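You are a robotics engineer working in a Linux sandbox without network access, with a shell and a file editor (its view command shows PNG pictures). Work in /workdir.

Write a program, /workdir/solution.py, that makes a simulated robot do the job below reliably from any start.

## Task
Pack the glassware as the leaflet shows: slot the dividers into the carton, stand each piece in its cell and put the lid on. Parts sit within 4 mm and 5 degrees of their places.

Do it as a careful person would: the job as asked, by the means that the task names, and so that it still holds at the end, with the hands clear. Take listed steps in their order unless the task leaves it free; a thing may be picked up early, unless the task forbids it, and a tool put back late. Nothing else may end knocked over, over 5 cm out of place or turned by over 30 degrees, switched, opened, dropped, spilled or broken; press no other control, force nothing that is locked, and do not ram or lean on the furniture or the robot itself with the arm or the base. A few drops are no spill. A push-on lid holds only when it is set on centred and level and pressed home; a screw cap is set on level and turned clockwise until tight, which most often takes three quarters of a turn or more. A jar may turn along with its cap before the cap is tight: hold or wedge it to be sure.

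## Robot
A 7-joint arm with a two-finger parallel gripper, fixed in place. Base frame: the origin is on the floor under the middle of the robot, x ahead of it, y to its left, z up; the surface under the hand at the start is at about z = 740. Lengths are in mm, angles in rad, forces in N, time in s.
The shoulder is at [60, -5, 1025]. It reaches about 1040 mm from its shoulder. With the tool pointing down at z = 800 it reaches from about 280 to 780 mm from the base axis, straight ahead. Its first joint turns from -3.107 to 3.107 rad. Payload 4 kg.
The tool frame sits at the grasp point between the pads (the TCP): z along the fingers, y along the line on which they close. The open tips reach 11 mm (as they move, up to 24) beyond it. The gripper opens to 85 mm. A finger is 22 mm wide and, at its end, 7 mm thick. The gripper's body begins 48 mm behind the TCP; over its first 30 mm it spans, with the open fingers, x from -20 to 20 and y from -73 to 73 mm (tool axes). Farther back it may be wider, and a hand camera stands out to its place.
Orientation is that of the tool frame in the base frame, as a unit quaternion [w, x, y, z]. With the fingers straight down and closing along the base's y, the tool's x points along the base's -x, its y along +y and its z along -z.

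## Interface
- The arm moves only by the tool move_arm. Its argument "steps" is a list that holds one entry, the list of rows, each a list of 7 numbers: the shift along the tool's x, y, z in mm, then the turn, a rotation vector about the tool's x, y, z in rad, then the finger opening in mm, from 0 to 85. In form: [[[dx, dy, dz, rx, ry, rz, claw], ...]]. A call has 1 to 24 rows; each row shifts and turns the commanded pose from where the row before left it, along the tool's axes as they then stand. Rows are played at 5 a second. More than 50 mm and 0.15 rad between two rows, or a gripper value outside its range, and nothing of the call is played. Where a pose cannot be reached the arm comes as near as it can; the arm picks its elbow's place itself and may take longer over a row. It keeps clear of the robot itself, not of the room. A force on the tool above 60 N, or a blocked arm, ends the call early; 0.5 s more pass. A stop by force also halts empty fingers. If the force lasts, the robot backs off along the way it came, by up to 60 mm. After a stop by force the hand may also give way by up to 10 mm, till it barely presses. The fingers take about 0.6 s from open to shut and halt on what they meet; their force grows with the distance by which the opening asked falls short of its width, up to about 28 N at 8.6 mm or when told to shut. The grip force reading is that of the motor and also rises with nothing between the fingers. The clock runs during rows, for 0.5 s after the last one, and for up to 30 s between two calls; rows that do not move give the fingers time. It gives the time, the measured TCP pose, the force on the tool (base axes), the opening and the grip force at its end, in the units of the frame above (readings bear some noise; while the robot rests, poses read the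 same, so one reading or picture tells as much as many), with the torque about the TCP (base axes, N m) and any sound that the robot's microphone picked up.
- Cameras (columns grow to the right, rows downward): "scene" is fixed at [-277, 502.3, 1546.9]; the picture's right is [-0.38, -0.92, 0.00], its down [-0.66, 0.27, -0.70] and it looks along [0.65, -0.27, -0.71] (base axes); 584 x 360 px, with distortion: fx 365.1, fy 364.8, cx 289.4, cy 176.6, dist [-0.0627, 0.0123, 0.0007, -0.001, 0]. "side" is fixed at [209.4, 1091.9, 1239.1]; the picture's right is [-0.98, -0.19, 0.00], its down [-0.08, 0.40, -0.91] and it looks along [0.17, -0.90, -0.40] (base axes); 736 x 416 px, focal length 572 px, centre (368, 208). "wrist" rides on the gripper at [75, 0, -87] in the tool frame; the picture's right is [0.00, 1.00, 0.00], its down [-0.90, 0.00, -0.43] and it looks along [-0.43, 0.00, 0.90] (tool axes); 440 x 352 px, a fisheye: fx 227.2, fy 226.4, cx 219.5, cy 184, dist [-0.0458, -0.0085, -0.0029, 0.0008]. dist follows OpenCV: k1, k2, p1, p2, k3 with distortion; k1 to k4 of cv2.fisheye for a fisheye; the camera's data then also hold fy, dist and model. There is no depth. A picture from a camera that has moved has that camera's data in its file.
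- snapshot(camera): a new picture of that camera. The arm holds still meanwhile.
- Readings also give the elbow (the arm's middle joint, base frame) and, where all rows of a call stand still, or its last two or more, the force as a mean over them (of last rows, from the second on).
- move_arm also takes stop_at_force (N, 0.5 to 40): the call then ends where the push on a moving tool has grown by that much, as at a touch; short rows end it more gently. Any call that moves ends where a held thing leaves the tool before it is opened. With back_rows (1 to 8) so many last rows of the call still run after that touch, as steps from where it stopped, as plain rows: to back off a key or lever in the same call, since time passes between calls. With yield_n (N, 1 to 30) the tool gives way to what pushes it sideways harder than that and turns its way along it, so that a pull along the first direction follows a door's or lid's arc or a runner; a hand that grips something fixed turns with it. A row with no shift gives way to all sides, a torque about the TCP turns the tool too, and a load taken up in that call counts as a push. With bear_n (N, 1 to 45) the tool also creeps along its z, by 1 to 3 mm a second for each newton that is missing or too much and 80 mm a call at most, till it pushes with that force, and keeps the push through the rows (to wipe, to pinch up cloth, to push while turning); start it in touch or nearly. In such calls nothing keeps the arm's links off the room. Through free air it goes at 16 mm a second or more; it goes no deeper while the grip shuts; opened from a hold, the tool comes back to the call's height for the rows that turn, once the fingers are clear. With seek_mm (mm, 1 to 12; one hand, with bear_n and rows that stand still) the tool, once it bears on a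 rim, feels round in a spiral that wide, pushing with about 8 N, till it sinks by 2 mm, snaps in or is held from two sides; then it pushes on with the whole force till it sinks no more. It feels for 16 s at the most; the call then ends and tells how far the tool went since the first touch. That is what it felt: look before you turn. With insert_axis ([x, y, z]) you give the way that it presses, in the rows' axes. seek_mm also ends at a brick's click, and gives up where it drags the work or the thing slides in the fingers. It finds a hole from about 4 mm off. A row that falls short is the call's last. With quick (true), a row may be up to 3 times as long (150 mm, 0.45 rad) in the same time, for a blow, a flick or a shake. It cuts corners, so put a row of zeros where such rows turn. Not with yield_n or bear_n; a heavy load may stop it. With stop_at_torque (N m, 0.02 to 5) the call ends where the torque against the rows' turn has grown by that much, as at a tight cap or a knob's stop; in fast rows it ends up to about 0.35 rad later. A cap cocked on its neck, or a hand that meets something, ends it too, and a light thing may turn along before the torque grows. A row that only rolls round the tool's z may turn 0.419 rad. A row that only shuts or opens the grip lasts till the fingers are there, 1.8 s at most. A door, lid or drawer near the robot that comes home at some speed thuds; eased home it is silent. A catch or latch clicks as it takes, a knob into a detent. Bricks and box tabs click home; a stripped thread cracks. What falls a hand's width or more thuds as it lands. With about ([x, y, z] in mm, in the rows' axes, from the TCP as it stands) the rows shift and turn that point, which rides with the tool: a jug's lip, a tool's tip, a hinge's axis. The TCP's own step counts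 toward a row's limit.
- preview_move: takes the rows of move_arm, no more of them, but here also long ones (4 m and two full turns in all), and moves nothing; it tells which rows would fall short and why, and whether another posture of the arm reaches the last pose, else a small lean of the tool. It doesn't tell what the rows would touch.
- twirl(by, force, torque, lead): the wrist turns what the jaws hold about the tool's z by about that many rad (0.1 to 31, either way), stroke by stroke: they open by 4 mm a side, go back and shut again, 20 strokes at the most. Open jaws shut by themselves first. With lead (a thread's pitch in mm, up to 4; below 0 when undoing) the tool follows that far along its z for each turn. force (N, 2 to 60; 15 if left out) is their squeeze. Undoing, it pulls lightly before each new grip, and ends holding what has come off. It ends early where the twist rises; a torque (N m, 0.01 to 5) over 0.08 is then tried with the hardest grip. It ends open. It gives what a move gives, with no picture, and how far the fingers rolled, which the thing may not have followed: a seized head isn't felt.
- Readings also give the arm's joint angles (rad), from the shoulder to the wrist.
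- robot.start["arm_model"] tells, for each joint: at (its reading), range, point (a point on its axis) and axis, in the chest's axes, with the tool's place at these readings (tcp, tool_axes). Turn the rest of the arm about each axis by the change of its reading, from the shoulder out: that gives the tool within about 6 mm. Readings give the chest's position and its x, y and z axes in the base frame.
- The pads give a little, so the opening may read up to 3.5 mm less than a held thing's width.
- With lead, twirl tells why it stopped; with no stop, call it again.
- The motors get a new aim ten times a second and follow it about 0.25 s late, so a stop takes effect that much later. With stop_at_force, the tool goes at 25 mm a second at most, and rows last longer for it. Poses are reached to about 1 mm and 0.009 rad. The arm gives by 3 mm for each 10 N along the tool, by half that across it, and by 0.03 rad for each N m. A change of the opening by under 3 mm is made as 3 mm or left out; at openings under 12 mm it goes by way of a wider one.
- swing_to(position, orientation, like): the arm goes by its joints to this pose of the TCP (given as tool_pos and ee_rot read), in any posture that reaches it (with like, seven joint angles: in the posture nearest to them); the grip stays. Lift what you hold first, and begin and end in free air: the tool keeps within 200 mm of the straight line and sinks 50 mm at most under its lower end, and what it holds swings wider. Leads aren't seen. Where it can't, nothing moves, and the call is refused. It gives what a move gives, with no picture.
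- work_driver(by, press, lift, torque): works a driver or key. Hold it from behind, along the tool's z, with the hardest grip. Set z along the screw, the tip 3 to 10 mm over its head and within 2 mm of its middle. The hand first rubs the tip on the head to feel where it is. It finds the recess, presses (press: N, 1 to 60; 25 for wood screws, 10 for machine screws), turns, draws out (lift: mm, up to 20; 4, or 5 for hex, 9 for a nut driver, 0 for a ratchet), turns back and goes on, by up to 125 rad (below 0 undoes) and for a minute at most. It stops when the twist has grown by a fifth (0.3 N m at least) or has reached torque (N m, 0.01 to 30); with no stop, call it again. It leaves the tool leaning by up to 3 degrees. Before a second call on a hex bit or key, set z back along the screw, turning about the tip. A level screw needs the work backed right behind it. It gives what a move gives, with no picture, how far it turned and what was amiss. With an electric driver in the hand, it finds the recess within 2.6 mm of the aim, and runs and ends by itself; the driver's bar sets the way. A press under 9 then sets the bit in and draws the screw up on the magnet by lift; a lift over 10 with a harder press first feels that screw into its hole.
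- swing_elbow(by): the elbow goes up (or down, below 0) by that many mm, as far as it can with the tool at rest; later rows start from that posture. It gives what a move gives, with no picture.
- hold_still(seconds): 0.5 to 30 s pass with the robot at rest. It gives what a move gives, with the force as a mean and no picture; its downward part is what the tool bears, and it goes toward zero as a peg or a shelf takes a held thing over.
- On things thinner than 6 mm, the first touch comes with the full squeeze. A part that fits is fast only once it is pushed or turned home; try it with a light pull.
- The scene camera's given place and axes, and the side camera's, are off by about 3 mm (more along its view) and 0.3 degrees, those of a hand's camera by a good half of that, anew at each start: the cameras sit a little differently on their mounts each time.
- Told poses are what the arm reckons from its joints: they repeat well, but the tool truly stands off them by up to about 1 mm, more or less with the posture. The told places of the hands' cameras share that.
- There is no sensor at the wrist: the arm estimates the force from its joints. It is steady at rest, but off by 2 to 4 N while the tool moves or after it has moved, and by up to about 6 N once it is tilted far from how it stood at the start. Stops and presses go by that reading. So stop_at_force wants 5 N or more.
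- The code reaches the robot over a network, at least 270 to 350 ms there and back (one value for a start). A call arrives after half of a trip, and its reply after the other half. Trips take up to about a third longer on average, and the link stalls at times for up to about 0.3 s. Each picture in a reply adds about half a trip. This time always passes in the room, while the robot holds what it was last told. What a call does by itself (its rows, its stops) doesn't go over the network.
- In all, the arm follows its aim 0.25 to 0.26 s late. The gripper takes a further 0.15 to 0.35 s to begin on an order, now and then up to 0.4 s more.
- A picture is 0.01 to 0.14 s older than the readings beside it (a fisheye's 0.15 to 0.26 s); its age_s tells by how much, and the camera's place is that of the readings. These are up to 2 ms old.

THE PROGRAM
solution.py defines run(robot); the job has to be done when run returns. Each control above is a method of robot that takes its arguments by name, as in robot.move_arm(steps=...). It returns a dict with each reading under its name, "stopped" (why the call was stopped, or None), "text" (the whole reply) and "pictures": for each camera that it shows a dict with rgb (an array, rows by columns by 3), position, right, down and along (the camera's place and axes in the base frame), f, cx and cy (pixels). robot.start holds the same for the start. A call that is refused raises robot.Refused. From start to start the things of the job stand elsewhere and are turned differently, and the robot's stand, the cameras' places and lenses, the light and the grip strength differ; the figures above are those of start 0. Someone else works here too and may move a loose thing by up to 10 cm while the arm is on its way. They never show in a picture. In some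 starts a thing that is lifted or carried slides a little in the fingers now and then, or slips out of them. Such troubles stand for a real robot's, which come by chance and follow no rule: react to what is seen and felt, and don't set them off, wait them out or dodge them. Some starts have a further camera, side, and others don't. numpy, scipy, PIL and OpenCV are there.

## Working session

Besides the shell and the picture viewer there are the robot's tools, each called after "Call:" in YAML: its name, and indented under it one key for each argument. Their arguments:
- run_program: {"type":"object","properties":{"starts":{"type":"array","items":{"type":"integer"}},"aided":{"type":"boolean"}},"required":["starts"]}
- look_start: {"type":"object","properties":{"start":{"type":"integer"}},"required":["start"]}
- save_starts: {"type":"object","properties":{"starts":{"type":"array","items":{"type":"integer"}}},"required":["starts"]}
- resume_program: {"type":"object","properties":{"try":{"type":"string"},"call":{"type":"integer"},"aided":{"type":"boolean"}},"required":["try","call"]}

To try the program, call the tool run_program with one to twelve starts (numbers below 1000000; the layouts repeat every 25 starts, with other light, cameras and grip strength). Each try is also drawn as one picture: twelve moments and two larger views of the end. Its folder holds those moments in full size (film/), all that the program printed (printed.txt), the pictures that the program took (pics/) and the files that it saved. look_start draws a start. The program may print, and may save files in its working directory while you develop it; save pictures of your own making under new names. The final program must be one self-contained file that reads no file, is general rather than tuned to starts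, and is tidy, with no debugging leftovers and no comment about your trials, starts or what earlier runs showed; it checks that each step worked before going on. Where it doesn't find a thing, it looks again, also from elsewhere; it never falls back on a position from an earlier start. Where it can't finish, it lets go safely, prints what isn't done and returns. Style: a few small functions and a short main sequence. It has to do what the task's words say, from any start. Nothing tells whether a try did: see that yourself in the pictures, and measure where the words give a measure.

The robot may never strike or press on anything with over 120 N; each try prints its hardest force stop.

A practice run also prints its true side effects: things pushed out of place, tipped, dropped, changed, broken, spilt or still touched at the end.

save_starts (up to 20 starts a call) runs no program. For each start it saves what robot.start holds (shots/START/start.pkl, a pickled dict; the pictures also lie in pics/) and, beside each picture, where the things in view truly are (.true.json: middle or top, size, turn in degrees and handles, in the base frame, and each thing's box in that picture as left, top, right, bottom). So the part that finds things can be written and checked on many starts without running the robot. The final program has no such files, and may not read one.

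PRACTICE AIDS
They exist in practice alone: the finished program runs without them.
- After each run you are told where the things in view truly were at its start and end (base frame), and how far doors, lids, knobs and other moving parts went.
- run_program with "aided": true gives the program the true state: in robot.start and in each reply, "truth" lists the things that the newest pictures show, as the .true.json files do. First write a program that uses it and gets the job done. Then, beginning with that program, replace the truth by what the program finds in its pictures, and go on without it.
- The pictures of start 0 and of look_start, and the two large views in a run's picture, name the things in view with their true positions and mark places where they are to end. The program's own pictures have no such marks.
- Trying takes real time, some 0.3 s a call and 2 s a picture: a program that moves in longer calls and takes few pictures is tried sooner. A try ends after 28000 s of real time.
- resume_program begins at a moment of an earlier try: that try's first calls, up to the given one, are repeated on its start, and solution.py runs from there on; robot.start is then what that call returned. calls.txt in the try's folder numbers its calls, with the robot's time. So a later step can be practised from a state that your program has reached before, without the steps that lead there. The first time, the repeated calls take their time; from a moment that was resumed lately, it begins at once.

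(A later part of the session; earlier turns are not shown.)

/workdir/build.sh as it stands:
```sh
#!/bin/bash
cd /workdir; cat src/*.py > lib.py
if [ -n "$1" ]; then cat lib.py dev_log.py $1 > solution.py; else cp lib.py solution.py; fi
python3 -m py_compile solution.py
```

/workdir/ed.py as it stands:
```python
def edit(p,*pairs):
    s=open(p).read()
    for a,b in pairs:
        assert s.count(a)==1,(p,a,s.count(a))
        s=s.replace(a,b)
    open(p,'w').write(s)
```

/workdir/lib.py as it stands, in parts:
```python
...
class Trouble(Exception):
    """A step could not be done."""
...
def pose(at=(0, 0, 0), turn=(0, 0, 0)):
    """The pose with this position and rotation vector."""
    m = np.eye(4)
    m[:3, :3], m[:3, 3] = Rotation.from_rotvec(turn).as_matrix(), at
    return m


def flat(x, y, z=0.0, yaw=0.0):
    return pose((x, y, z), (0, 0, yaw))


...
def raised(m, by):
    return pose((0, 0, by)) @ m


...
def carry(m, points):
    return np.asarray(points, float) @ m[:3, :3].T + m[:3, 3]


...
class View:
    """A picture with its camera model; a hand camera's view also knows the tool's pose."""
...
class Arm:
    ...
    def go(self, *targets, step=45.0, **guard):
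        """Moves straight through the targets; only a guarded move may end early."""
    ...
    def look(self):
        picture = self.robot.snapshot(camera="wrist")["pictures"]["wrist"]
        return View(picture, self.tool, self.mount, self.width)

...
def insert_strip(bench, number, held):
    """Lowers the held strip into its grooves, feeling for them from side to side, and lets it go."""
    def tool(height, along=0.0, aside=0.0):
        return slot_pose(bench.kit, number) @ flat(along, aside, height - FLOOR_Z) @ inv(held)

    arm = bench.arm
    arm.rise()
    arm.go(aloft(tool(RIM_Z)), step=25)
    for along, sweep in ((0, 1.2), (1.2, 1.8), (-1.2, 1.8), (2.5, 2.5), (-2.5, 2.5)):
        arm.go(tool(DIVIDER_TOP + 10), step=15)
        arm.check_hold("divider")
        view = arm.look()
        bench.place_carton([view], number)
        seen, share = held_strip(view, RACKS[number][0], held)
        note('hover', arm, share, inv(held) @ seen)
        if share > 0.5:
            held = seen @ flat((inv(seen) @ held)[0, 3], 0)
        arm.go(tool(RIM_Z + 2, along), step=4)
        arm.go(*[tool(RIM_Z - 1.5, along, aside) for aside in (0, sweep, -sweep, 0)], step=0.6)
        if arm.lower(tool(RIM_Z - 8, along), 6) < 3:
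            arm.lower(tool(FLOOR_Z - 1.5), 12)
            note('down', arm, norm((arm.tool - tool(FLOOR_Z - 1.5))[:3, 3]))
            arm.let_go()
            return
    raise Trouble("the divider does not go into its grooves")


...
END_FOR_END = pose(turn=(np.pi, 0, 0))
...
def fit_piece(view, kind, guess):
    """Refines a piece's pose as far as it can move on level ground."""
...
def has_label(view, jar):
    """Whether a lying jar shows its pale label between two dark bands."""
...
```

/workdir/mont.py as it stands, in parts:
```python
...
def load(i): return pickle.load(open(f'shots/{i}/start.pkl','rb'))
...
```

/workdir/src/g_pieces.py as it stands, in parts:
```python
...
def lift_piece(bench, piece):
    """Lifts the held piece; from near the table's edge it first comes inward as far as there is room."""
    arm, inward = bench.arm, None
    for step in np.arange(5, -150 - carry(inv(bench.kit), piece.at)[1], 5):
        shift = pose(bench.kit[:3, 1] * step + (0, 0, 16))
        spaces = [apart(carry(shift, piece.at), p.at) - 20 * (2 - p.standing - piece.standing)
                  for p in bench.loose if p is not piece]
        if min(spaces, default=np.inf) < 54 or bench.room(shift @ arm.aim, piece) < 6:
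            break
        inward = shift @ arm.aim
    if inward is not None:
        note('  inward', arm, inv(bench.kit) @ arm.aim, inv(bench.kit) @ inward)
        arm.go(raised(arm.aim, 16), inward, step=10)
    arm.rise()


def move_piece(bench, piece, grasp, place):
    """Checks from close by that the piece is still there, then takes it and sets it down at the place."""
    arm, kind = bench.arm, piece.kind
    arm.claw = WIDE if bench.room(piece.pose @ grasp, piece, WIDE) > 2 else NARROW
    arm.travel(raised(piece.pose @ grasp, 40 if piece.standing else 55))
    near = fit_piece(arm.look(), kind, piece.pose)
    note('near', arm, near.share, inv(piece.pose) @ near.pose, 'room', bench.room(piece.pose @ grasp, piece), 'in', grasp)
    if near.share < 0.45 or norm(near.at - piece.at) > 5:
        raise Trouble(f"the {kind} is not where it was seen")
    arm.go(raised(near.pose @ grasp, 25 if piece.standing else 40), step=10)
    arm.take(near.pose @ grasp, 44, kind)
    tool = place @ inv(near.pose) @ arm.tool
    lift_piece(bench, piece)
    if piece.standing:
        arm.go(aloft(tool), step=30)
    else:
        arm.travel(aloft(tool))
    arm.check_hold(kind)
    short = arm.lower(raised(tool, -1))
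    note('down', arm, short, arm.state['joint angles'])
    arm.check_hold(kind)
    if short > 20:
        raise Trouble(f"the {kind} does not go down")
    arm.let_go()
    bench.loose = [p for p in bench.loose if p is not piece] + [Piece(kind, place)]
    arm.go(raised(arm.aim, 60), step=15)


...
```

View /workdir/v/f.png

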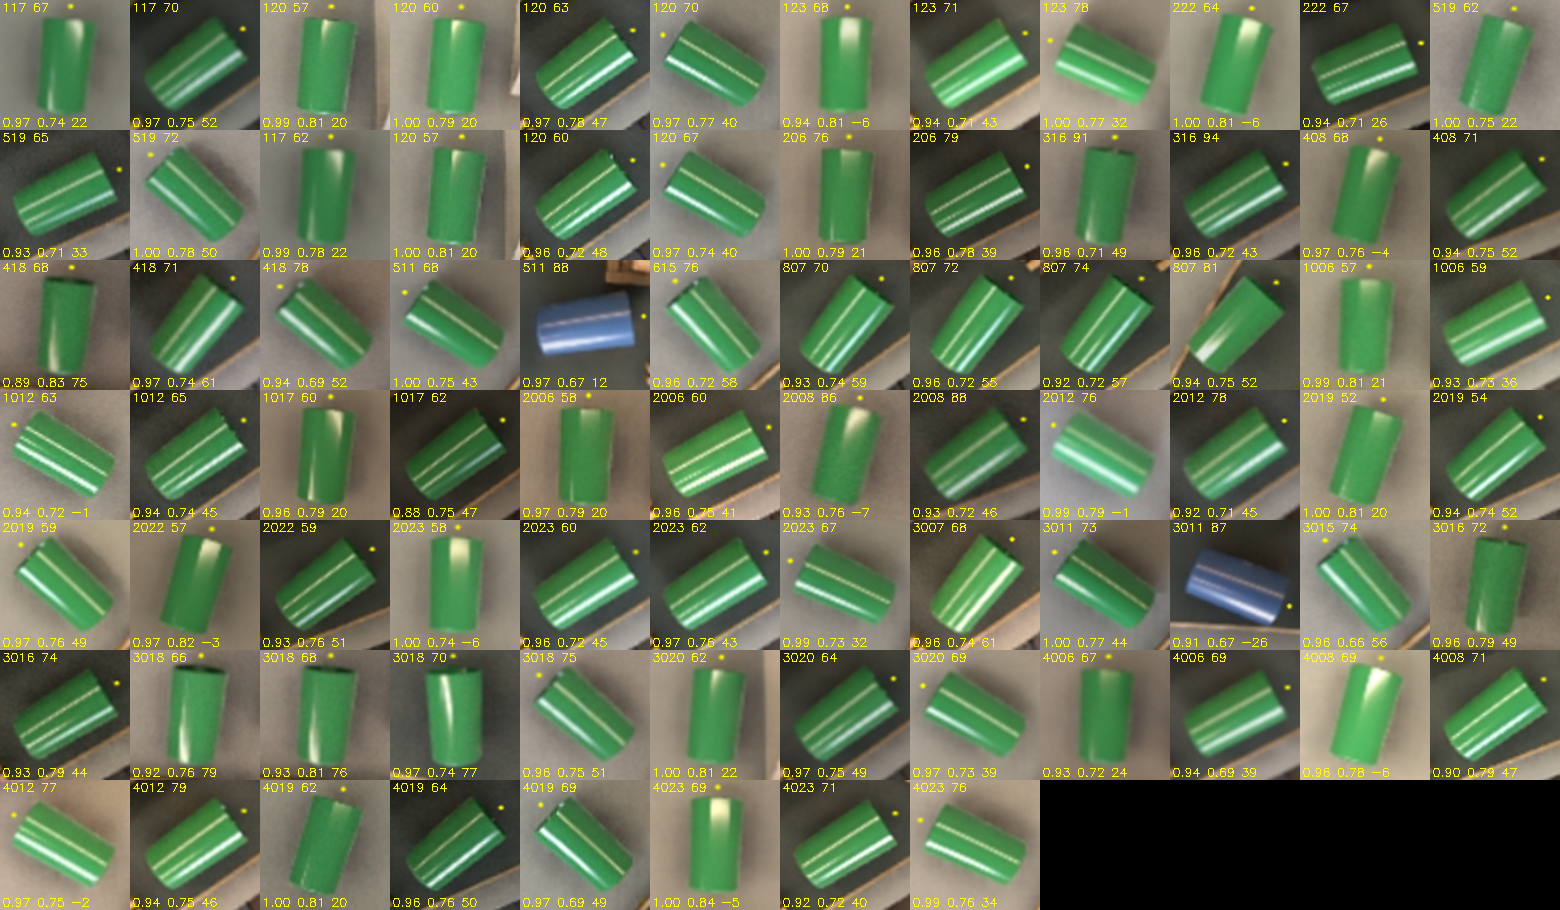

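View /workdir/v/n.png

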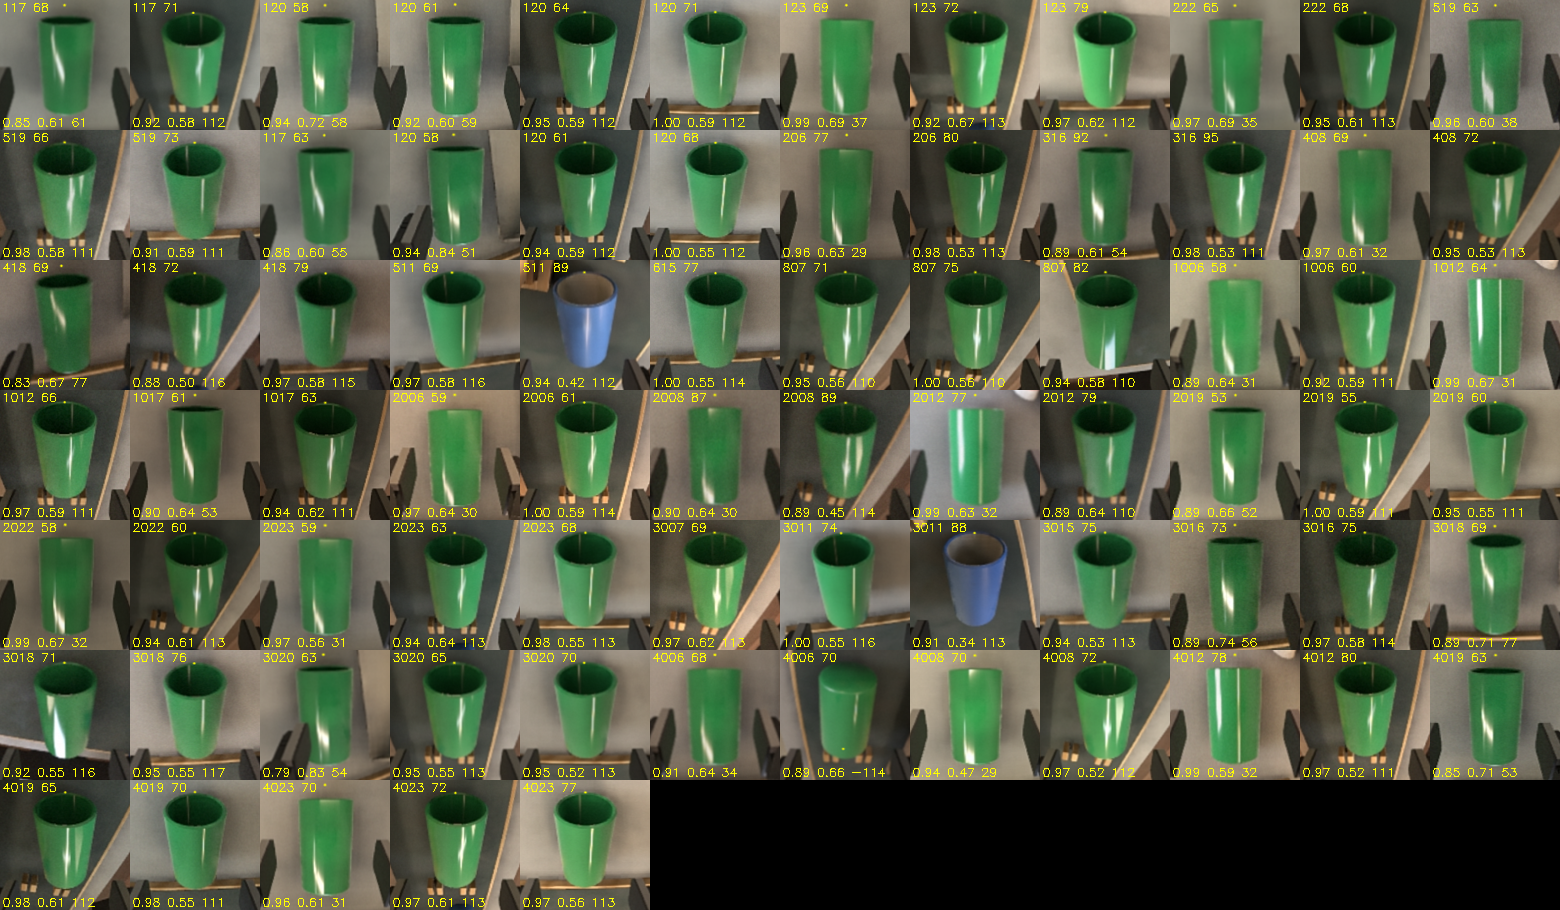

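```bash
cd /workdir && python3 - <<'E'
from ed import edit
edit('src/g_pieces.py',
("""    arm, inward = bench.arm, None
    for step in np.arange(5, -150 - carry(inv(bench.kit), piece.at)[1], 5):
""","""    arm, inward, beyond = bench.arm, None, -155 - carry(inv(bench.kit), piece.at)[1]
    for step in np.arange(5, beyond, 5) if beyond > 30 else ():
"""),
("""        arm.go(raised(arm.aim, 16), inward, step=10)
""","""        arm.go(raised(arm.aim, 16), inward, step=10)
        arm.source = raised(inward, -16)
"""),
("""    near = fit_piece(arm.look(), kind, piece.pose)
""","""    view = arm.look()
    near = fit_piece(view, kind, piece.pose)
"""),
("""        raise Trouble(f"the {kind} is not where it was seen")
""","""        raise Trouble(f"the {kind} is not where it was seen")
    if not piece.standing and fit_piece(view, kind, near.pose @ END_FOR_END).share > near.share + 0.12:
        raise Trouble(f"the {kind} lies the other way round")
"""))
E
./build.sh x_none.py; python3 t60.py; python3 - <<'E'
exec(open('/workdir/t26.py').read().split("\nif __name__")[0])
DB=pickle.load(open('jars.pkl','rb'))
for name,n,what,cam,tool,mount,op,t,K in DB:
    if what!='near': continue
    v=View(cam,tool,mount,op); c=np.array(t['centre'],float); yaw=np.radians(t['yaw']+90)
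    ps=[fit_piece(v,'jar',flat(*(c+(1.5,-1.5,0)),yaw+w+.04)@pose(turn=(0,np.pi/2,0))) for w in (0,np.pi)]
    print(name,n,[(has_label(v,p),round(p.share,2)) for p in ps])
E
```

```text
016_start704 58 near [ 0.07  5.6  -0.29 -3.99] [-510. -187.  762.] 110
miss 0
0 57 [ 0.921 -0.087  0.466 -0.77 ] [0.072 0.728 0.74  8.433] 0.6896551724137931
1 26 [ 0.826 -0.317  0.129  1.582] [0.168 1.418 0.849 9.625] 0.07407407407407407
015_start103 53 [(np.False_, np.float64(0.7)), (np.True_, np.float64(0.83))]
015_start123 42 [(np.True_, np.float64(0.91)), (np.False_, np.float64(0.86))]
015_start123 46 [(np.True_, np.float64(0.93)), (np.False_, np.float64(0.89))]
015_start123 50 [(np.True_, np.float64(0.85)), (np.False_, np.float64(0.69))]
015_start222 42 [(np.False_, np.float64(0.84)), (np.True_, np.float64(0.91))]
015_start222 46 [(np.False_, np.float64(0.67)), (np.True_, np.float64(0.72))]
016_start206 45 [(np.True_, np.float64(0.95)), (np.False_, np.float64(0.97))]
016_start206 53 [(np.True_, np.float64(0.89)), (np.False_, np.float64(0.76))]
016_start316 59 [(np.False_, np.float64(0.81)), (np.True_, np.float64(0.86))]
016_start316 73 [(np.False_, np.float64(0.74)), (np.True_, np.float64(0.78))]
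016_start704 44 [(np.True_, np.float64(0.68)), (np.False_, np.float64(0.62))]
016_start704 48 [(np.False_, np.float64(0.68)), (np.True_, np.float64(0.87))]
016_start704 58 [(np.False_, np.float64(0.07)), (np.False_, np.float64(0.07))]
017_start1006 38 [(np.True_, np.float64(0.88)), (np.False_, np.float64(0.83))]
017_start1006 41 [(np.True_, np.float64(0.91)), (np.False_, np.float64(0.88))]
017_start1006 44 [(np.True_, np.float64(0.85)), (np.False_, np.float64(0.78))]
018_start2003 41 [(np.False_, np.float64(0.53)), (np.True_, np.float64(0.7))]
018_start2003 53 [(np.False_, np.float64(0.69)), (np.True_, np.float64(0.8))]
018_start2006 39 [(np.True_, np.float64(0.95)), (np.False_, np.float64(0.9))]
018_start2006 45 [(np.True_, np.float64(0.87)), (np.False_, np.float64(0.74))]
018_start2013 44 [(np.False_, np.float64(0.72)), (np.True_, np.float64(0.8))]
018_start2022 35 [(np.False_, np.float64(0.98)), (np.True_, np.float64(0.93))]
018_start2022 41 [(np.False_, np.float64(0.97)), (np.True_, np.float64(0.97))]
018_start2022 44 [(np.False_, np.float64(0.74)), (np.True_, np.float64(0.81))]
018_start2023 41 [(np.True_, np.float64(0.94)), (np.False_, np.float64(0.93))]
018_start2023 44 [(np.True_, np.float64(0.8)), (np.False_, np.float64(0.7))]
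```

Call:
run_program:
  starts: [5006,5017,5008,5012,5020,5001,5003,5009,5014,5018,5022,5024]

```text
start 5006: the program ran to its end; ended at 986 s after 458 calls; force stops 0; side effects: none; picture: runs/022_start5006/film.png
truly, at the start (base frame, mm): long divider strip middle [495.0, 113.0, 782.0], turned -45.0 degrees; long divider strip middle [523.0, 141.0, 782.0], turned -45.0 degrees; short divider strip middle [689.0, -95.0, 782.0], turned -45.0 degrees; short divider strip middle [714.0, -71.0, 782.0], turned -45.0 degrees; short divider strip middle [739.0, -46.0, 782.0], turned -45.0 degrees; small beaker middle [348.0, 240.0, 792.0], turned -103.0 degrees; small beaker middle [424.0, 318.0, 792.0], turned -45.0 degrees; small beaker middle [481.0, 375.0, 792.0], turned -45.0 degrees; small beaker middle [548.0, 397.0, 792.0], turned -133.0 degrees; cordial glass middle [226.0, 351.0, 792.0], turned -34.0 degrees; cordial glass middle [368.0, 375.0, 792.0], turned -45.0 degrees; cordial glass middle [446.0, 457.0, 792.0], turned -145.0 degrees; cordial glass middle [579.0, 566.0, 762.0], turned -47.0 degrees; spice jar middle [194.0, 534.0, 762.0], turned 48.0 degrees; spice jar middle [311.0, 431.0, 792.0], turned -45.0 degrees; spice jar middle [345.0, 489.0, 792.0], turned -170.0 degrees
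truly, at the end (base frame, mm): long divider strip middle [610.0, 228.0, 786.0], turned -45.0 degrees; long divider strip middle [651.0, 268.0, 786.0], turned -45.0 degrees; short divider strip middle [631.0, 249.0, 786.0], turned 45.0 degrees; short divider strip middle [590.0, 288.0, 786.0], turned 45.0 degrees; short divider strip middle [671.0, 208.0, 786.0], turned 45.0 degrees; small beaker middle [530.0, 269.0, 796.0], turned -148.0 degrees; small beaker middle [611.0, 349.0, 796.0], turned -90.0 degrees; small beaker middle [651.0, 147.0, 796.0], turned -90.0 degrees; small beaker middle [731.0, 228.0, 796.0], turned -118.0 degrees; cordial glass middle [651.0, 309.0, 796.0], turned -112.0 degrees; cordial glass middle [609.0, 189.0, 796.0], turned -136.0 degrees; cordial glass middle [690.0, 269.0, 796.0], turned 154.0 degrees; cordial glass middle [569.0, 229.0, 796.0], turned -45.0 degrees; spice jar middle [569.0, 309.0, 796.0], turned 83.0 degrees; spice jar middle [650.0, 229.0, 796.0], turned -135.0 degrees; spice jar middle [608.0, 269.0, 796.0], turned 129.0 degrees
601 glass 3 the glass is not where it was seen
The glassware is packed and the lid is on.

start 5017: the program ran to its end; ended at 977 s after 447 calls; force stops 0; side effects: none; picture: runs/022_start5017/film.png
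truly, at the start (base frame, mm): long divider strip middle [495.0, 42.0, 782.0], turned -45.0 degrees; long divider strip middle [523.0, 71.0, 782.0], turned -45.0 degrees; short divider strip middle [689.0, -166.0, 782.0], turned -45.0 degrees; short divider strip middle [714.0, -141.0, 782.0], turned -45.0 degrees; short divider strip middle [739.0, -117.0, 782.0], turned -45.0 degrees; small beaker middle [368.0, 191.0, 792.0], turned -45.0 degrees; small beaker middle [414.0, 255.0, 792.0], turned 58.0 degrees; small beaker middle [481.0, 304.0, 792.0], turned -45.0 degrees; small beaker middle [553.0, 389.0, 792.0], turned -41.0 degrees; cordial glass middle [262.0, 415.0, 792.0], turned 38.0 degrees; cordial glass middle [474.0, 621.0, 762.0], turned -39.0 degrees; cordial glass middle [424.0, 361.0, 792.0], turned -45.0 degrees; cordial glass middle [497.0, 453.0, 792.0], turned -4.0 degrees; spice jar middle [286.0, 212.0, 792.0], turned 123.0 degrees; spice jar middle [311.0, 361.0, 792.0], turned -45.0 degrees; spice jar middle [368.0, 417.0, 792.0], turned -45.0 degrees
truly, at the end (base frame, mm): long divider strip middle [610.0, 156.0, 786.0], turned -45.0 degrees; long divider strip middle [650.0, 196.0, 786.0], turned -45.0 degrees; short divider strip middle [630.0, 176.0, 786.0], turned 45.0 degrees; short divider strip middle [590.0, 217.0, 786.0], turned 45.0 degrees; short divider strip middle [671.0, 137.0, 786.0], turned 45.0 degrees; small beaker middle [530.0, 197.0, 796.0], turned -75.0 degrees; small beaker middle [611.0, 277.0, 796.0], turned 28.0 degrees; small beaker middle [732.0, 157.0, 796.0], turned -75.0 degrees; small beaker middle [651.0, 76.0, 796.0], turned -86.0 degrees; cordial glass middle [650.0, 237.0, 796.0], turned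 -22.0 degrees; cordial glass middle [570.0, 157.0, 796.0], turned 26.0 degrees; cordial glass middle [691.0, 196.0, 796.0], turned -45.0 degrees; cordial glass middle [609.0, 117.0, 796.0], turned -79.0 degrees; spice jar middle [569.0, 237.0, 796.0], turned 51.0 degrees; spice jar middle [609.0, 197.0, 796.0], turned -135.0 degrees; spice jar middle [689.0, 116.0, 796.0], turned -135.0 degrees
373 jar 1 the jar is not where it was seen
The glassware is packed and the lid is on.

start 5008: the program ran to its end; ended at 975 s after 451 calls; force stops 0; side effects: none; picture: runs/022_start5008/film.png
truly, at the start (base frame, mm): long divider strip middle [460.0, 148.0, 782.0], turned -45.0 degrees; long divider strip middle [488.0, 177.0, 782.0], turned -45.0 degrees; short divider strip middle [654.0, -60.0, 782.0], turned -45.0 degrees; short divider strip middle [679.0, -35.0, 782.0], turned -45.0 degrees; short divider strip middle [704.0, -11.0, 782.0], turned -45.0 degrees; small beaker middle [303.0, 267.0, 792.0], turned -32.0 degrees; small beaker middle [380.0, 336.0, 792.0], turned 54.0 degrees; small beaker middle [445.0, 410.0, 792.0], turned -45.0 degrees; small beaker middle [502.0, 467.0, 792.0], turned -45.0 degrees; cordial glass middle [224.0, 380.0, 792.0], turned 35.0 degrees; cordial glass middle [332.0, 410.0, 792.0], turned -45.0 degrees; cordial glass middle [389.0, 467.0, 792.0], turned -45.0 degrees; cordial glass middle [519.0, 646.0, 762.0], turned -45.0 degrees; spice jar middle [361.0, 671.0, 792.0], turned -64.0 degrees; spice jar middle [250.0, 492.0, 792.0], turned 92.0 degrees; spice jar middle [332.0, 523.0, 792.0], turned -45.0 degrees
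truly, at the end (base frame, mm): long divider strip middle [575.0, 263.0, 786.0], turned -45.0 degrees; long divider strip middle [615.0, 304.0, 786.0], turned -45.0 degrees; short divider strip middle [595.0, 284.0, 786.0], turned 45.0 degrees; short divider strip middle [555.0, 324.0, 786.0], turned 45.0 degrees; short divider strip middle [635.0, 243.0, 786.0], turned 45.0 degrees; small beaker middle [495.0, 303.0, 796.0], turned -77.0 degrees; small beaker middle [575.0, 384.0, 796.0], turned 9.0 degrees; small beaker middle [696.0, 263.0, 796.0], turned -90.0 degrees; small beaker middle [616.0, 183.0, 796.0], turned -90.0 degrees; cordial glass middle [615.0, 343.0, 796.0], turned -25.0 degrees; cordial glass middle [575.0, 223.0, 796.0], turned -105.0 degrees; cordial glass middle [655.0, 304.0, 796.0], turned -135.0 degrees; cordial glass middle [535.0, 263.0, 796.0], turned 92.0 degrees; spice jar middle [573.0, 305.0, 796.0], turned -125.0 degrees; spice jar middle [614.0, 263.0, 796.0], turned 17.0 degrees; spice jar middle [655.0, 223.0, 796.0], turned -150.0 degrees
The glassware is packed and the lid is on.

start 5012: the program ran to its end; ended at 975 s after 461 calls; force stops 0; side effects: none; picture: runs/022_start5012/film.png
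truly, at the start (base frame, mm): long divider strip middle [320.0, 330.0, 782.0], turned 0.0 degrees; long divider strip middle [320.0, 370.0, 782.0], turned 0.0 degrees; short divider strip middle [605.0, 320.0, 782.0], turned 0.0 degrees; short divider strip middle [605.0, 355.0, 782.0], turned 0.0 degrees; short divider strip middle [605.0, 390.0, 782.0], turned 0.0 degrees; small beaker middle [125.0, 345.0, 792.0], turned 0.0 degrees; small beaker middle [125.0, 425.0, 792.0], turned 0.0 degrees; small beaker middle [125.0, 505.0, 792.0], turned 0.0 degrees; small beaker middle [125.0, 575.0, 792.0], turned -143.0 degrees; cordial glass middle [-200.0, 587.0, 762.0], turned -96.0 degrees; cordial glass middle [45.0, 425.0, 792.0], turned 0.0 degrees; cordial glass middle [-58.0, 578.0, 792.0], turned -32.0 degrees; cordial glass middle [52.0, 570.0, 792.0], turned -162.0 degrees; spice jar middle [-116.0, 437.0, 792.0], turned -148.0 degrees; spice jar middle [-35.0, 425.0, 792.0], turned 0.0 degrees; spice jar middle [16.0, 499.0, 792.0], turned -75.0 degrees
truly, at the end (base frame, mm): long divider strip middle [318.0, 493.0, 786.0], turned 0.0 degrees; long divider strip middle [318.0, 550.0, 786.0], turned 0.0 degrees; short divider strip middle [318.0, 521.0, 786.0], turned 90.0 degrees; short divider strip middle [262.0, 522.0, 786.0], turned 90.0 degrees; short divider strip middle [376.0, 521.0, 786.0], turned 90.0 degrees; small beaker middle [234.0, 465.0, 796.0], turned -30.0 degrees; small beaker middle [234.0, 579.0, 796.0], turned -30.0 degrees; small beaker middle [406.0, 578.0, 796.0], turned -45.0 degrees; small beaker middle [406.0, 464.0, 796.0], turned 172.0 degrees; cordial glass middle [290.0, 464.0, 796.0], turned -110.0 degrees;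 cordial glass middle [348.0, 464.0, 796.0], turned -90.0 degrees; cordial glass middle [291.0, 578.0, 796.0], turned -92.0 degrees; cordial glass middle [348.0, 579.0, 796.0], turned -162.0 degrees; spice jar middle [290.0, 521.0, 796.0], turned 152.0 degrees; spice jar middle [347.0, 521.0, 796.0], turned -90.0 degrees; spice jar middle [403.0, 521.0, 796.0], turned -120.0 degrees
The glassware is packed and the lid is on.

start 5020: the program ran to its end; ended at 948 s after 451 calls; force stops 0; side effects: none; picture: runs/022_start5020/film.png
truly, at the start (base frame, mm): long divider strip middle [495.0, 42.0, 782.0], turned -45.0 degrees; long divider strip middle [523.0, 71.0, 782.0], turned -45.0 degrees; short divider strip middle [689.0, -166.0, 782.0], turned -45.0 degrees; short divider strip middle [714.0, -141.0, 782.0], turned -45.0 degrees; short divider strip middle [739.0, -117.0, 782.0], turned -45.0 degrees; small beaker middle [353.0, 162.0, 792.0], turned 107.0 degrees; small beaker middle [445.0, 246.0, 792.0], turned 104.0 degrees; small beaker middle [495.0, 308.0, 792.0], turned 115.0 degrees; small beaker middle [555.0, 371.0, 792.0], turned -2.0 degrees; cordial glass middle [167.0, 464.0, 762.0], turned -134.0 degrees; cordial glass middle [368.0, 304.0, 792.0], turned -45.0 degrees; cordial glass middle [420.0, 375.0, 792.0], turned -67.0 degrees; cordial glass middle [595.0, 504.0, 762.0], turned -60.0 degrees; spice jar middle [392.0, 519.0, 792.0], turned -150.0 degrees; spice jar middle [311.0, 361.0, 792.0], turned -45.0 degrees; spice jar middle [368.0, 417.0, 792.0], turned -45.0 degrees
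truly, at the end (base frame, mm): long divider strip middle [609.0, 156.0, 786.0], turned -45.0 degrees; long divider strip middle [649.0, 196.0, 786.0], turned -45.0 degrees; short divider strip middle [629.0, 177.0, 786.0], turned 45.0 degrees; short divider strip middle [589.0, 216.0, 786.0], turned 45.0 degrees; short divider strip middle [670.0, 136.0, 786.0], turned 45.0 degrees; small beaker middle [531.0, 197.0, 796.0], turned 75.0 degrees; small beaker middle [650.0, 76.0, 796.0], turned 74.0 degrees; small beaker middle [731.0, 158.0, 796.0], turned 75.0 degrees; small beaker middle [610.0, 277.0, 796.0], turned -35.0 degrees; cordial glass middle [568.0, 157.0, 796.0], turned -150.0 degrees; cordial glass middle [608.0, 115.0, 796.0], turned -90.0 degrees; cordial glass middle [688.0, 196.0, 796.0], turned -112.0 degrees; cordial glass middle [648.0, 238.0, 796.0], turned -34.0 degrees; spice jar middle [568.0, 237.0, 796.0], turned 150.0 degrees; spice jar middle [608.0, 197.0, 796.0], turned -135.0 degrees; spice jar middle [649.0, 156.0, 796.0], turned -45.0 degrees
754 beaker 1 the arm was stopped on its way
The glassware is packed and the lid is on.

start 5001: the program ran to its end; ended at 853 s after 420 calls; force stops 0; side effects: none; picture: runs/022_start5001/film.png
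truly, at the start (base frame, mm): long divider strip middle [370.0, 330.0, 782.0], turned 0.0 degrees; long divider strip middle [370.0, 370.0, 782.0], turned 0.0 degrees; short divider strip middle [655.0, 320.0, 782.0], turned 0.0 degrees; short divider strip middle [655.0, 355.0, 782.0], turned 0.0 degrees; short divider strip middle [655.0, 390.0, 782.0], turned 0.0 degrees; small beaker middle [168.0, 310.0, 792.0], turned 118.0 degrees; small beaker middle [175.0, 425.0, 792.0], turned 0.0 degrees; small beaker middle [175.0, 505.0, 792.0], turned 0.0 degrees; small beaker middle [175.0, 585.0, 792.0], turned 0.0 degrees; cordial glass middle [-67.0, 594.0, 792.0], turned -159.0 degrees; cordial glass middle [95.0, 425.0, 792.0], turned 0.0 degrees; cordial glass middle [95.0, 505.0, 792.0], turned 0.0 degrees; cordial glass middle [100.0, 611.0, 792.0], turned 27.0 degrees; spice jar middle [-32.0, 309.0, 792.0], turned -130.0 degrees; spice jar middle [15.0, 425.0, 792.0], turned 0.0 degrees; spice jar middle [15.0, 505.0, 792.0], turned 0.0 degrees
truly, at the end (base frame, mm): long divider strip middle [371.0, 491.0, 786.0], turned 0.0 degrees; long divider strip middle [371.0, 548.0, 786.0], turned 0.0 degrees; short divider strip middle [371.0, 520.0, 786.0], turned 90.0 degrees; short divider strip middle [314.0, 520.0, 786.0], turned 90.0 degrees; short divider strip middle [428.0, 520.0, 786.0], turned 90.0 degrees; small beaker middle [285.0, 577.0, 796.0], turned -30.0 degrees; small beaker middle [457.0, 576.0, 796.0], turned -30.0 degrees; small beaker middle [457.0, 464.0, 796.0], turned -30.0 degrees; cordial glass middle [342.0, 463.0, 796.0], turned 153.0 degrees; cordial glass middle [342.0, 576.0, 796.0], turned 0.0 degrees; cordial glass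 middle [399.0, 576.0, 796.0], turned 0.0 degrees; cordial glass middle [399.0, 461.0, 796.0], turned -48.0 degrees; spice jar middle [283.0, 520.0, 796.0], turned 110.0 degrees; spice jar middle [341.0, 520.0, 796.0], turned -90.0 degrees; spice jar middle [398.0, 519.0, 796.0], turned -90.0 degrees; spice jar middle [455.0, 519.0, 796.0], turned 16.0 degrees
155 divider 3 the arm was stopped on its way
620 glass 4 the arm was stopped on its way
The glassware is packed and the lid is on.

start 5003: the program ran to its end; ended at 1026 s after 481 calls; force stops 0; side effects: none; picture: runs/022_start5003/film.png
truly, at the start (base frame, mm): long divider strip middle [530.0, 78.0, 782.0], turned -45.0 degrees; long divider strip middle [559.0, 106.0, 782.0], turned -45.0 degrees; short divider strip middle [725.0, -131.0, 782.0], turned -45.0 degrees; short divider strip middle [750.0, -106.0, 782.0], turned -45.0 degrees; short divider strip middle [774.0, -81.0, 782.0], turned -45.0 degrees; small beaker middle [425.0, 220.0, 792.0], turned 63.0 degrees; small beaker middle [460.0, 283.0, 792.0], turned -45.0 degrees; small beaker middle [507.0, 343.0, 792.0], turned -91.0 degrees; small beaker middle [573.0, 396.0, 792.0], turned -45.0 degrees; cordial glass middle [233.0, 344.0, 792.0], turned -103.0 degrees; cordial glass middle [403.0, 339.0, 792.0], turned -45.0 degrees; cordial glass middle [344.0, 407.0, 792.0], turned -136.0 degrees; cordial glass middle [516.0, 453.0, 792.0], turned -45.0 degrees; spice jar middle [239.0, 503.0, 762.0], turned -132.0 degrees; spice jar middle [594.0, 553.0, 762.0], turned 135.0 degrees; spice jar middle [448.0, 429.0, 792.0], turned -158.0 degrees
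truly, at the end (base frame, mm): long divider strip middle [645.0, 191.0, 786.0], turned -45.0 degrees; long divider strip middle [685.0, 232.0, 786.0], turned -45.0 degrees; short divider strip middle [665.0, 212.0, 786.0], turned 45.0 degrees; short divider strip middle [624.0, 252.0, 786.0], turned 45.0 degrees; short divider strip middle [705.0, 171.0, 786.0], turned 45.0 degrees; small beaker middle [565.0, 232.0, 796.0], turned 33.0 degrees; small beaker middle [644.0, 313.0, 796.0], turned -75.0 degrees; small beaker middle [765.0, 193.0, 796.0], turned -137.0 degrees; small beaker middle [686.0, 112.0, 796.0], turned -90.0 degrees; cordial glass middle [604.0, 192.0, 796.0], turned -163.0 degrees; cordial glass middle [644.0, 151.0, 796.0], turned -45.0 degrees; cordial glass middle [685.0, 272.0, 796.0], turned 164.0 degrees; cordial glass middle [724.0, 232.0, 796.0], turned -45.0 degrees; spice jar middle [604.0, 271.0, 796.0], turned -109.0 degrees; spice jar middle [642.0, 231.0, 796.0], turned -168.0 degrees; spice jar middle [724.0, 151.0, 796.0], turned 157.0 degrees
144 divider 2 the divider is not down in its grooves
657 jar 4 the jar is not where it was seen
The glassware is packed and the lid is on.

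start 5009: the program ran to its end; ended at 816 s after 399 calls; force stops 0; side effects: none; picture: runs/022_start5009/film.png
truly, at the start (base frame, mm): long divider strip middle [389.0, 148.0, 782.0], turned -45.0 degrees; long divider strip middle [417.0, 177.0, 782.0], turned -45.0 degrees; short divider strip middle [583.0, -60.0, 782.0], turned -45.0 degrees; short divider strip middle [608.0, -35.0, 782.0], turned -45.0 degrees; short divider strip middle [633.0, -11.0, 782.0], turned -45.0 degrees; small beaker middle [262.0, 297.0, 792.0], turned -45.0 degrees; small beaker middle [318.0, 354.0, 792.0], turned -45.0 degrees; small beaker middle [378.0, 387.0, 792.0], turned 113.0 degrees; small beaker middle [431.0, 467.0, 792.0], turned -45.0 degrees; cordial glass middle [205.0, 354.0, 792.0], turned -45.0 degrees; cordial glass middle [262.0, 410.0, 792.0], turned -45.0 degrees; cordial glass middle [318.0, 467.0, 792.0], turned -45.0 degrees; cordial glass middle [385.0, 520.0, 792.0], turned 149.0 degrees; spice jar middle [138.0, 383.0, 792.0], turned -173.0 degrees; spice jar middle [205.0, 467.0, 792.0], turned -45.0 degrees; spice jar middle [273.0, 530.0, 792.0], turned -107.0 degrees
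truly, at the end (base frame, mm): long divider strip middle [505.0, 263.0, 786.0], turned -45.0 degrees; long divider strip middle [545.0, 303.0, 786.0], turned -45.0 degrees; short divider strip middle [525.0, 284.0, 786.0], turned 45.0 degrees; short divider strip middle [484.0, 323.0, 786.0], turned 45.0 degrees; short divider strip middle [565.0, 243.0, 786.0], turned 45.0 degrees; small beaker middle [424.0, 303.0, 796.0], turned -105.0 degrees; small beaker middle [504.0, 383.0, 796.0], turned -105.0 degrees; small beaker middle [626.0, 263.0, 796.0], turned 68.0 degrees; small beaker middle [544.0, 182.0, 796.0], turned -90.0 degrees; cordial glass middle [464.0, 263.0, 796.0], turned -135.0 degrees; cordial glass middle [544.0, 343.0, 796.0], turned -135.0 degrees; cordial glass middle [504.0, 221.0, 796.0], turned -105.0 degrees; cordial glass middle [586.0, 303.0, 796.0], turned 59.0 degrees; spice jar middle [463.0, 343.0, 796.0], turned 68.0 degrees; spice jar middle [504.0, 303.0, 796.0], turned -135.0 degrees; spice jar middle [584.0, 223.0, 796.0], turned 178.0 degrees
The glassware is packed and the lid is on.

start 5014: the program ran to its end; ended at 792 s after 396 calls; force stops 0; side effects: none; picture: runs/022_start5014/film.png
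truly, at the start (base frame, mm): long divider strip middle [495.0, 113.0, 782.0], turned -45.0 degrees; long divider strip middle [523.0, 141.0, 782.0], turned -45.0 degrees; short divider strip middle [689.0, -95.0, 782.0], turned -45.0 degrees; short divider strip middle [714.0, -71.0, 782.0], turned -45.0 degrees; short divider strip middle [739.0, -46.0, 782.0], turned -45.0 degrees; small beaker middle [354.0, 226.0, 792.0], turned -33.0 degrees; small beaker middle [424.0, 318.0, 792.0], turned -45.0 degrees; small beaker middle [481.0, 375.0, 792.0], turned -45.0 degrees; small beaker middle [537.0, 431.0, 792.0], turned -45.0 degrees; cordial glass middle [306.0, 339.0, 792.0], turned 46.0 degrees; cordial glass middle [368.0, 375.0, 792.0], turned -45.0 degrees; cordial glass middle [404.0, 439.0, 792.0], turned 43.0 degrees; cordial glass middle [496.0, 503.0, 792.0], turned 79.0 degrees; spice jar middle [210.0, 398.0, 792.0], turned 93.0 degrees; spice jar middle [311.0, 431.0, 792.0], turned -45.0 degrees; spice jar middle [368.0, 488.0, 792.0], turned -45.0 degrees
truly, at the end (base frame, mm): long divider strip middle [610.0, 228.0, 786.0], turned -45.0 degrees; long divider strip middle [650.0, 268.0, 786.0], turned -45.0 degrees; short divider strip middle [630.0, 248.0, 786.0], turned 45.0 degrees; short divider strip middle [590.0, 288.0, 786.0], turned 45.0 degrees; short divider strip middle [671.0, 208.0, 786.0], turned 45.0 degrees; small beaker middle [530.0, 269.0, 796.0], turned -78.0 degrees; small beaker middle [610.0, 349.0, 796.0], turned -90.0 degrees; small beaker middle [731.0, 229.0, 796.0], turned -90.0 degrees; small beaker middle [652.0, 148.0, 796.0], turned -90.0 degrees; cordial glass middle [569.0, 228.0, 796.0], turned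 -14.0 degrees; cordial glass middle [609.0, 188.0, 796.0], turned -60.0 degrees; cordial glass middle [650.0, 309.0, 796.0], turned -2.0 degrees; cordial glass middle [690.0, 269.0, 796.0], turned 4.0 degrees; spice jar middle [569.0, 308.0, 796.0], turned 18.0 degrees; spice jar middle [649.0, 228.0, 796.0], turned -135.0 degrees; spice jar middle [690.0, 189.0, 796.0], turned -135.0 degrees
The glassware is packed and the lid is on.

start 5018: the program ran to its end; ended at 1010 s after 483 calls; force stops 0; side effects: none; picture: runs/022_start5018/film.png
truly, at the start (base frame, mm): long divider strip middle [330.0, -220.0, 782.0], turned -90.0 degrees; long divider strip middle [370.0, -220.0, 782.0], turned -90.0 degrees; short divider strip middle [320.0, -505.0, 782.0], turned -90.0 degrees; short divider strip middle [355.0, -505.0, 782.0], turned -90.0 degrees; short divider strip middle [390.0, -505.0, 782.0], turned -90.0 degrees; small beaker middle [301.0, -54.0, 792.0], turned 42.0 degrees; small beaker middle [420.0, -43.0, 792.0], turned -101.0 degrees; small beaker middle [505.0, -25.0, 792.0], turned -90.0 degrees; small beaker middle [585.0, -25.0, 792.0], turned -90.0 degrees; cordial glass middle [468.0, 310.0, 762.0], turned 82.0 degrees; cordial glass middle [425.0, 55.0, 792.0], turned -90.0 degrees; cordial glass middle [515.0, 54.0, 792.0], turned 125.0 degrees; cordial glass middle [700.0, 51.0, 762.0], turned 88.0 degrees; spice jar middle [298.0, 154.0, 792.0], turned 144.0 degrees; spice jar middle [426.0, 117.0, 792.0], turned -87.0 degrees; spice jar middle [505.0, 135.0, 792.0], turned -90.0 degrees
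truly, at the end (base frame, mm): long divider strip middle [492.0, -221.0, 786.0], turned -90.0 degrees; long divider strip middle [549.0, -221.0, 786.0], turned -90.0 degrees; short divider strip middle [520.0, -221.0, 786.0], turned 0.0 degrees; short divider strip middle [520.0, -164.0, 786.0], turned 0.0 degrees; short divider strip middle [521.0, -278.0, 786.0], turned 0.0 degrees; small beaker middle [464.0, -136.0, 796.0], turned 12.0 degrees; small beaker middle [463.0, -307.0, 796.0], turned -146.0 degrees; small beaker middle [578.0, -307.0, 796.0], turned -135.0 degrees; small beaker middle [578.0, -136.0, 796.0], turned -135.0 degrees; cordial glass middle [464.0, -192.0, 796.0], turned 61.0 degrees; cordial glass middle [464.0, -250.0, 796.0], turned -150.0 degrees; cordial glass middle [577.0, -248.0, 796.0], turned -16.0 degrees; cordial glass middle [578.0, -192.0, 796.0], turned 112.0 degrees; spice jar middle [520.0, -192.0, 796.0], turned 69.0 degrees; spice jar middle [519.0, -306.0, 796.0], turned 168.0 degrees; spice jar middle [520.0, -249.0, 796.0], turned -180.0 degrees
552 glass 1 the glass is not where it was seen
The glassware is packed and the lid is on.

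start 5022: the program ran to its end; ended at 941 s after 449 calls; force stops 0; side effects: none; picture: runs/022_start5022/film.png
truly, at the start (base frame, mm): long divider strip middle [460.0, 148.0, 782.0], turned -45.0 degrees; long divider strip middle [488.0, 177.0, 782.0], turned -45.0 degrees; short divider strip middle [654.0, -60.0, 782.0], turned -45.0 degrees; short divider strip middle [679.0, -35.0, 782.0], turned -45.0 degrees; short divider strip middle [704.0, -11.0, 782.0], turned -45.0 degrees; small beaker middle [311.0, 260.0, 792.0], turned -160.0 degrees; small beaker middle [403.0, 325.0, 792.0], turned 53.0 degrees; small beaker middle [458.0, 395.0, 792.0], turned 65.0 degrees; small beaker middle [502.0, 467.0, 792.0], turned -45.0 degrees; cordial glass middle [179.0, 395.0, 792.0], turned -168.0 degrees; cordial glass middle [332.0, 410.0, 792.0], turned -45.0 degrees; cordial glass middle [424.0, 494.0, 792.0], turned 38.0 degrees; cordial glass middle [475.0, 695.0, 761.0], turned 126.0 degrees; spice jar middle [165.0, 579.0, 762.0], turned -137.0 degrees; spice jar middle [276.0, 467.0, 792.0], turned -45.0 degrees; spice jar middle [332.0, 523.0, 792.0], turned -45.0 degrees
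truly, at the end (base frame, mm): long divider strip middle [574.0, 264.0, 786.0], turned -45.0 degrees; long divider strip middle [614.0, 304.0, 786.0], turned -45.0 degrees; short divider strip middle [595.0, 284.0, 786.0], turned 45.0 degrees; short divider strip middle [554.0, 324.0, 786.0], turned 45.0 degrees; short divider strip middle [635.0, 244.0, 786.0], turned 45.0 degrees; small beaker middle [494.0, 304.0, 796.0], turned 155.0 degrees; small beaker middle [616.0, 183.0, 796.0], turned 39.0 degrees; small beaker middle [697.0, 263.0, 796.0], turned 20.0 degrees; small beaker middle [575.0, 385.0, 796.0], turned -90.0 degrees; cordial glass middle [615.0, 344.0, 796.0], turned 117.0 degrees; cordial glass middle [575.0, 223.0, 796.0], turned -105.0 degrees; cordial glass middle [656.0, 304.0, 796.0], turned 9.0 degrees; cordial glass middle [534.0, 264.0, 796.0], turned 118.0 degrees; spice jar middle [533.0, 343.0, 796.0], turned -136.0 degrees; spice jar middle [573.0, 304.0, 796.0], turned -135.0 degrees; spice jar middle [655.0, 224.0, 796.0], turned -105.0 degrees
496 jar 4 the jar is not where it was seen
The glassware is packed and the lid is on.

start 5024: the program ran to its end; ended at 806 s after 414 calls; force stops 0; side effects: none; picture: runs/022_start5024/film.png
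truly, at the start (base frame, mm): long divider strip middle [330.0, -220.0, 782.0], turned -90.0 degrees; long divider strip middle [370.0, -220.0, 782.0], turned -90.0 degrees; short divider strip middle [320.0, -505.0, 782.0], turned -90.0 degrees; short divider strip middle [355.0, -505.0, 782.0], turned -90.0 degrees; short divider strip middle [390.0, -505.0, 782.0], turned -90.0 degrees; small beaker middle [345.0, -25.0, 792.0], turned -90.0 degrees; small beaker middle [425.0, -25.0, 792.0], turned -90.0 degrees; small beaker middle [495.0, -42.0, 792.0], turned 11.0 degrees; small beaker middle [585.0, -25.0, 792.0], turned -90.0 degrees; cordial glass middle [335.0, 47.0, 792.0], turned 38.0 degrees; cordial glass middle [429.0, 44.0, 792.0], turned -19.0 degrees; cordial glass middle [505.0, 55.0, 792.0], turned -90.0 degrees; cordial glass middle [626.0, 72.0, 792.0], turned -18.0 degrees; spice jar middle [361.0, 169.0, 792.0], turned -160.0 degrees; spice jar middle [425.0, 135.0, 792.0], turned -90.0 degrees; spice jar middle [545.0, 134.0, 792.0], turned -101.0 degrees
truly, at the end (base frame, mm): long divider strip middle [493.0, -221.0, 786.0], turned -90.0 degrees; long divider strip middle [550.0, -221.0, 786.0], turned -90.0 degrees; short divider strip middle [522.0, -221.0, 786.0], turned 0.0 degrees; short divider strip middle [521.0, -164.0, 786.0], turned 0.0 degrees; short divider strip middle [521.0, -278.0, 786.0], turned 0.0 degrees; small beaker middle [464.0, -136.0, 796.0], turned -135.0 degrees; small beaker middle [578.0, -136.0, 796.0], turned -135.0 degrees; small beaker middle [578.0, -306.0, 796.0], turned -14.0 degrees; small beaker middle [464.0, -306.0, 796.0], turned -135.0 degrees; cordial glass middle [464.0, -193.0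, 796.0], turned -67.0 degrees; cordial glass middle [463.0, -250.0, 796.0], turned -111.0 degrees; cordial glass middle [577.0, -250.0, 796.0], turned -135.0 degrees; cordial glass middle [577.0, -192.0, 796.0], turned -63.0 degrees; spice jar middle [519.0, -135.0, 796.0], turned 125.0 degrees; spice jar middle [520.0, -248.0, 796.0], turned -150.0 degrees; spice jar middle [519.0, -306.0, 796.0], turned -161.0 degrees
602 beaker 1 the arm was stopped on its way
624 beaker 1 the arm was stopped on its way
The glassware is packed and the lid is on.
```

```bash
cd /workdir && cat nt.sh; ./nt.sh 022_start5020 735 770 260; echo; ./nt.sh 022_start5001 140 165 260; echo;  ./nt.sh 022_start5001 600 630 260; echo; ./nt.sh 022_start5024 585 640 260; grep -l "SHORT" runs/0{19,2}*/notes.txt | wc -l
```

```text
#!/bin/bash
# nt.sh run t0 t1 : notes between two times, short
awk -v a=${2:-0} -v b=${3:-99999} '$1>=a && $1<=b' runs/$1/notes.txt | sed 's/mean force.*//; s/tool \[[^]]*\]//; s/grasp \[[^]]*\]//; s/; the commanded pose.*//' | cut -c1-${4:-170}
741 v75 near 1.00 [-0.1 -0.6 -0.3 | 1 -2 -0] room 24.53 in [-0.0 0.0 42.1 | 3035 813 0] F [-0.1, -0.8, -0.3] w 61.9
748 v75 SHORT [0.7 0.0 32.7 | -2 3 -2] stopped in row 5: the held thing left the tool
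754 v76 field b(-179,-80)1.00 b(-186,-204)1.00 b(-190,85)1.00 b(-191,-1)1.00  F [-1.5, 0.6, -1.1] w 85.1 
754 v77 TROUBLE the arm was stopped on its way F [-1.5, 0.6, -1.1] w 85.1 
759 v78 field b(-179,-80)1.00 b(-186,-204)1.00 b(-190,85)1.00 b(-191,-1)1.00  F [-1.7, 0.0, -0.2] w 85.1
765 v79 near 1.00 [0.1 -0.5 -0.3 | 1 -2 -0] room 26.64 in [-0.0 0.0 42.1 | 3035 813 0] F [-1.5, -0.6, 0.2] w 62.4

145 v19 strip 0.77 [-1.9 0.1 0.4 | 0 4 1] F [-0.2, -2.6, 0.8] w 85.2
145 v19   top 1.00 [-2.1 0.1 -0.0 | -0 0 1] F [-0.2, -2.6, 0.8] w 85.2
155 v20 SHORT [-15.9 0.3 43.1 | 2 -2 -3] stopped in row 5: the held thing left the tool
155 v21 TROUBLE the arm was stopped on its way F [0.6, -1.7, -0.2] w 0.0 stopped in row 5: the held thing left the tool
164 v23 strip 0.73 [-1.7 -0.5 1.8 | -0 1 -2] F [0.3, -2.7, 0.9] w 85.2
164 v23   top 1.00 [-0.5 -0.5 -0.0 | -0 0 -2] F [0.3, -2.7, 0.9] w 85.2

600 v69 field b(-196,-95)1.00 b(-202,-209)1.00 b(-195,65)1.00 b(-195,-14)1.00 g(-437,74)0.89 [-134.0 142.0 742.8 | 0 0 160] F [1.3, 0.9, -0.5] w 84.8 
606 v70 near 0.97 [0.1 -0.4 -0.1 | 1 0 -0] room 59.95 in [-0.0 -0.0 42.1 | 1912 2492 0] F [0.7, 0.4, 1.0] w 62.0
614 v70 SHORT [0.1 0.1 29.3 | -2 2 4] stopped in row 5: the held thing left the tool
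620 v71 field b(-196,-95)1.00 b(-202,-209)1.00 b(-195,65)1.00 b(-195,-14)1.00 g(-431,76)0.83 [-134.0 142.0 742.8 | 0 0 160] F [0.7, -0.1, -0.6] w 85.2 
620 v72 TROUBLE the arm was stopped on its way F [0.7, -0.1, -0.6] w 85.2 
626 v73 field b(-196,-95)1.00 b(-202,-209)1.00 b(-195,65)1.00 b(-195,-14)1.00 g(-431,76)1.00  F [-0.1, 1.4, 0.4] w 85.2

589 v69 near 1.00 [-0.4 0.3 -0.1 | 0 -1 -0] room 18.30 in [0.0 0.0 42.1 | 3142 0 0] F [-0.5, 1.3, -0.1] w 62.3
596 v69 SHORT [-0.8 -0.2 42.3 | 4 1 0] stopped in row 4: the held thing left the tool
602 v70 field b(-196,-174)1.00 b(-196,-94)1.00 b(-196,64)1.00 b(-179,-23)1.00  F [0.4, 0.0, -1.6] w 85.2 
602 v71 TROUBLE the arm was stopped on its way F [0.4, 0.0, -1.6] w 85.2 
606 v72 field b(-196,-174)1.00 b(-196,-94)1.00 b(-196,64)1.00 b(-178,-22)1.00  F [-0.3, -0.2, 0.4] w 85.2
611 v73 near 1.00 [-0.8 0.0 0.1 | -0 -0 0] room 17.64 in [0.0 0.0 42.1 | 3142 0 0] F [0.7, 0.4, 0.9] w 62.0
619 v73 SHORT [0.4 -0.3 1.0 | 0 1 -2] stopped in row 6: the held thing left the tool
624 v74 field b(-196,-174)1.00 b(-196,-94)1.00 b(-196,64)1.00 b(-173,-20)1.00  F [-0.7, 1.3, 0.1] w 85.2 
624 v75 TROUBLE the arm was stopped on its way F [-0.7, 1.3, 0.1] w 85.2 
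628 v76 field b(-196,-174)1.00 b(-196,-94)1.00 b(-196,64)1.00 b(-172,-20)1.00  F [0.2, -0.4, -1.8] w 85.2
634 v77 near 1.00 [-0.9 0.1 -0.1 | -1 -1 -0] room 15.17 in [0.0 0.0 42.1 | 3115 -410 -0] F [0.5, -0.3, -0.3] w 62.3
34
```

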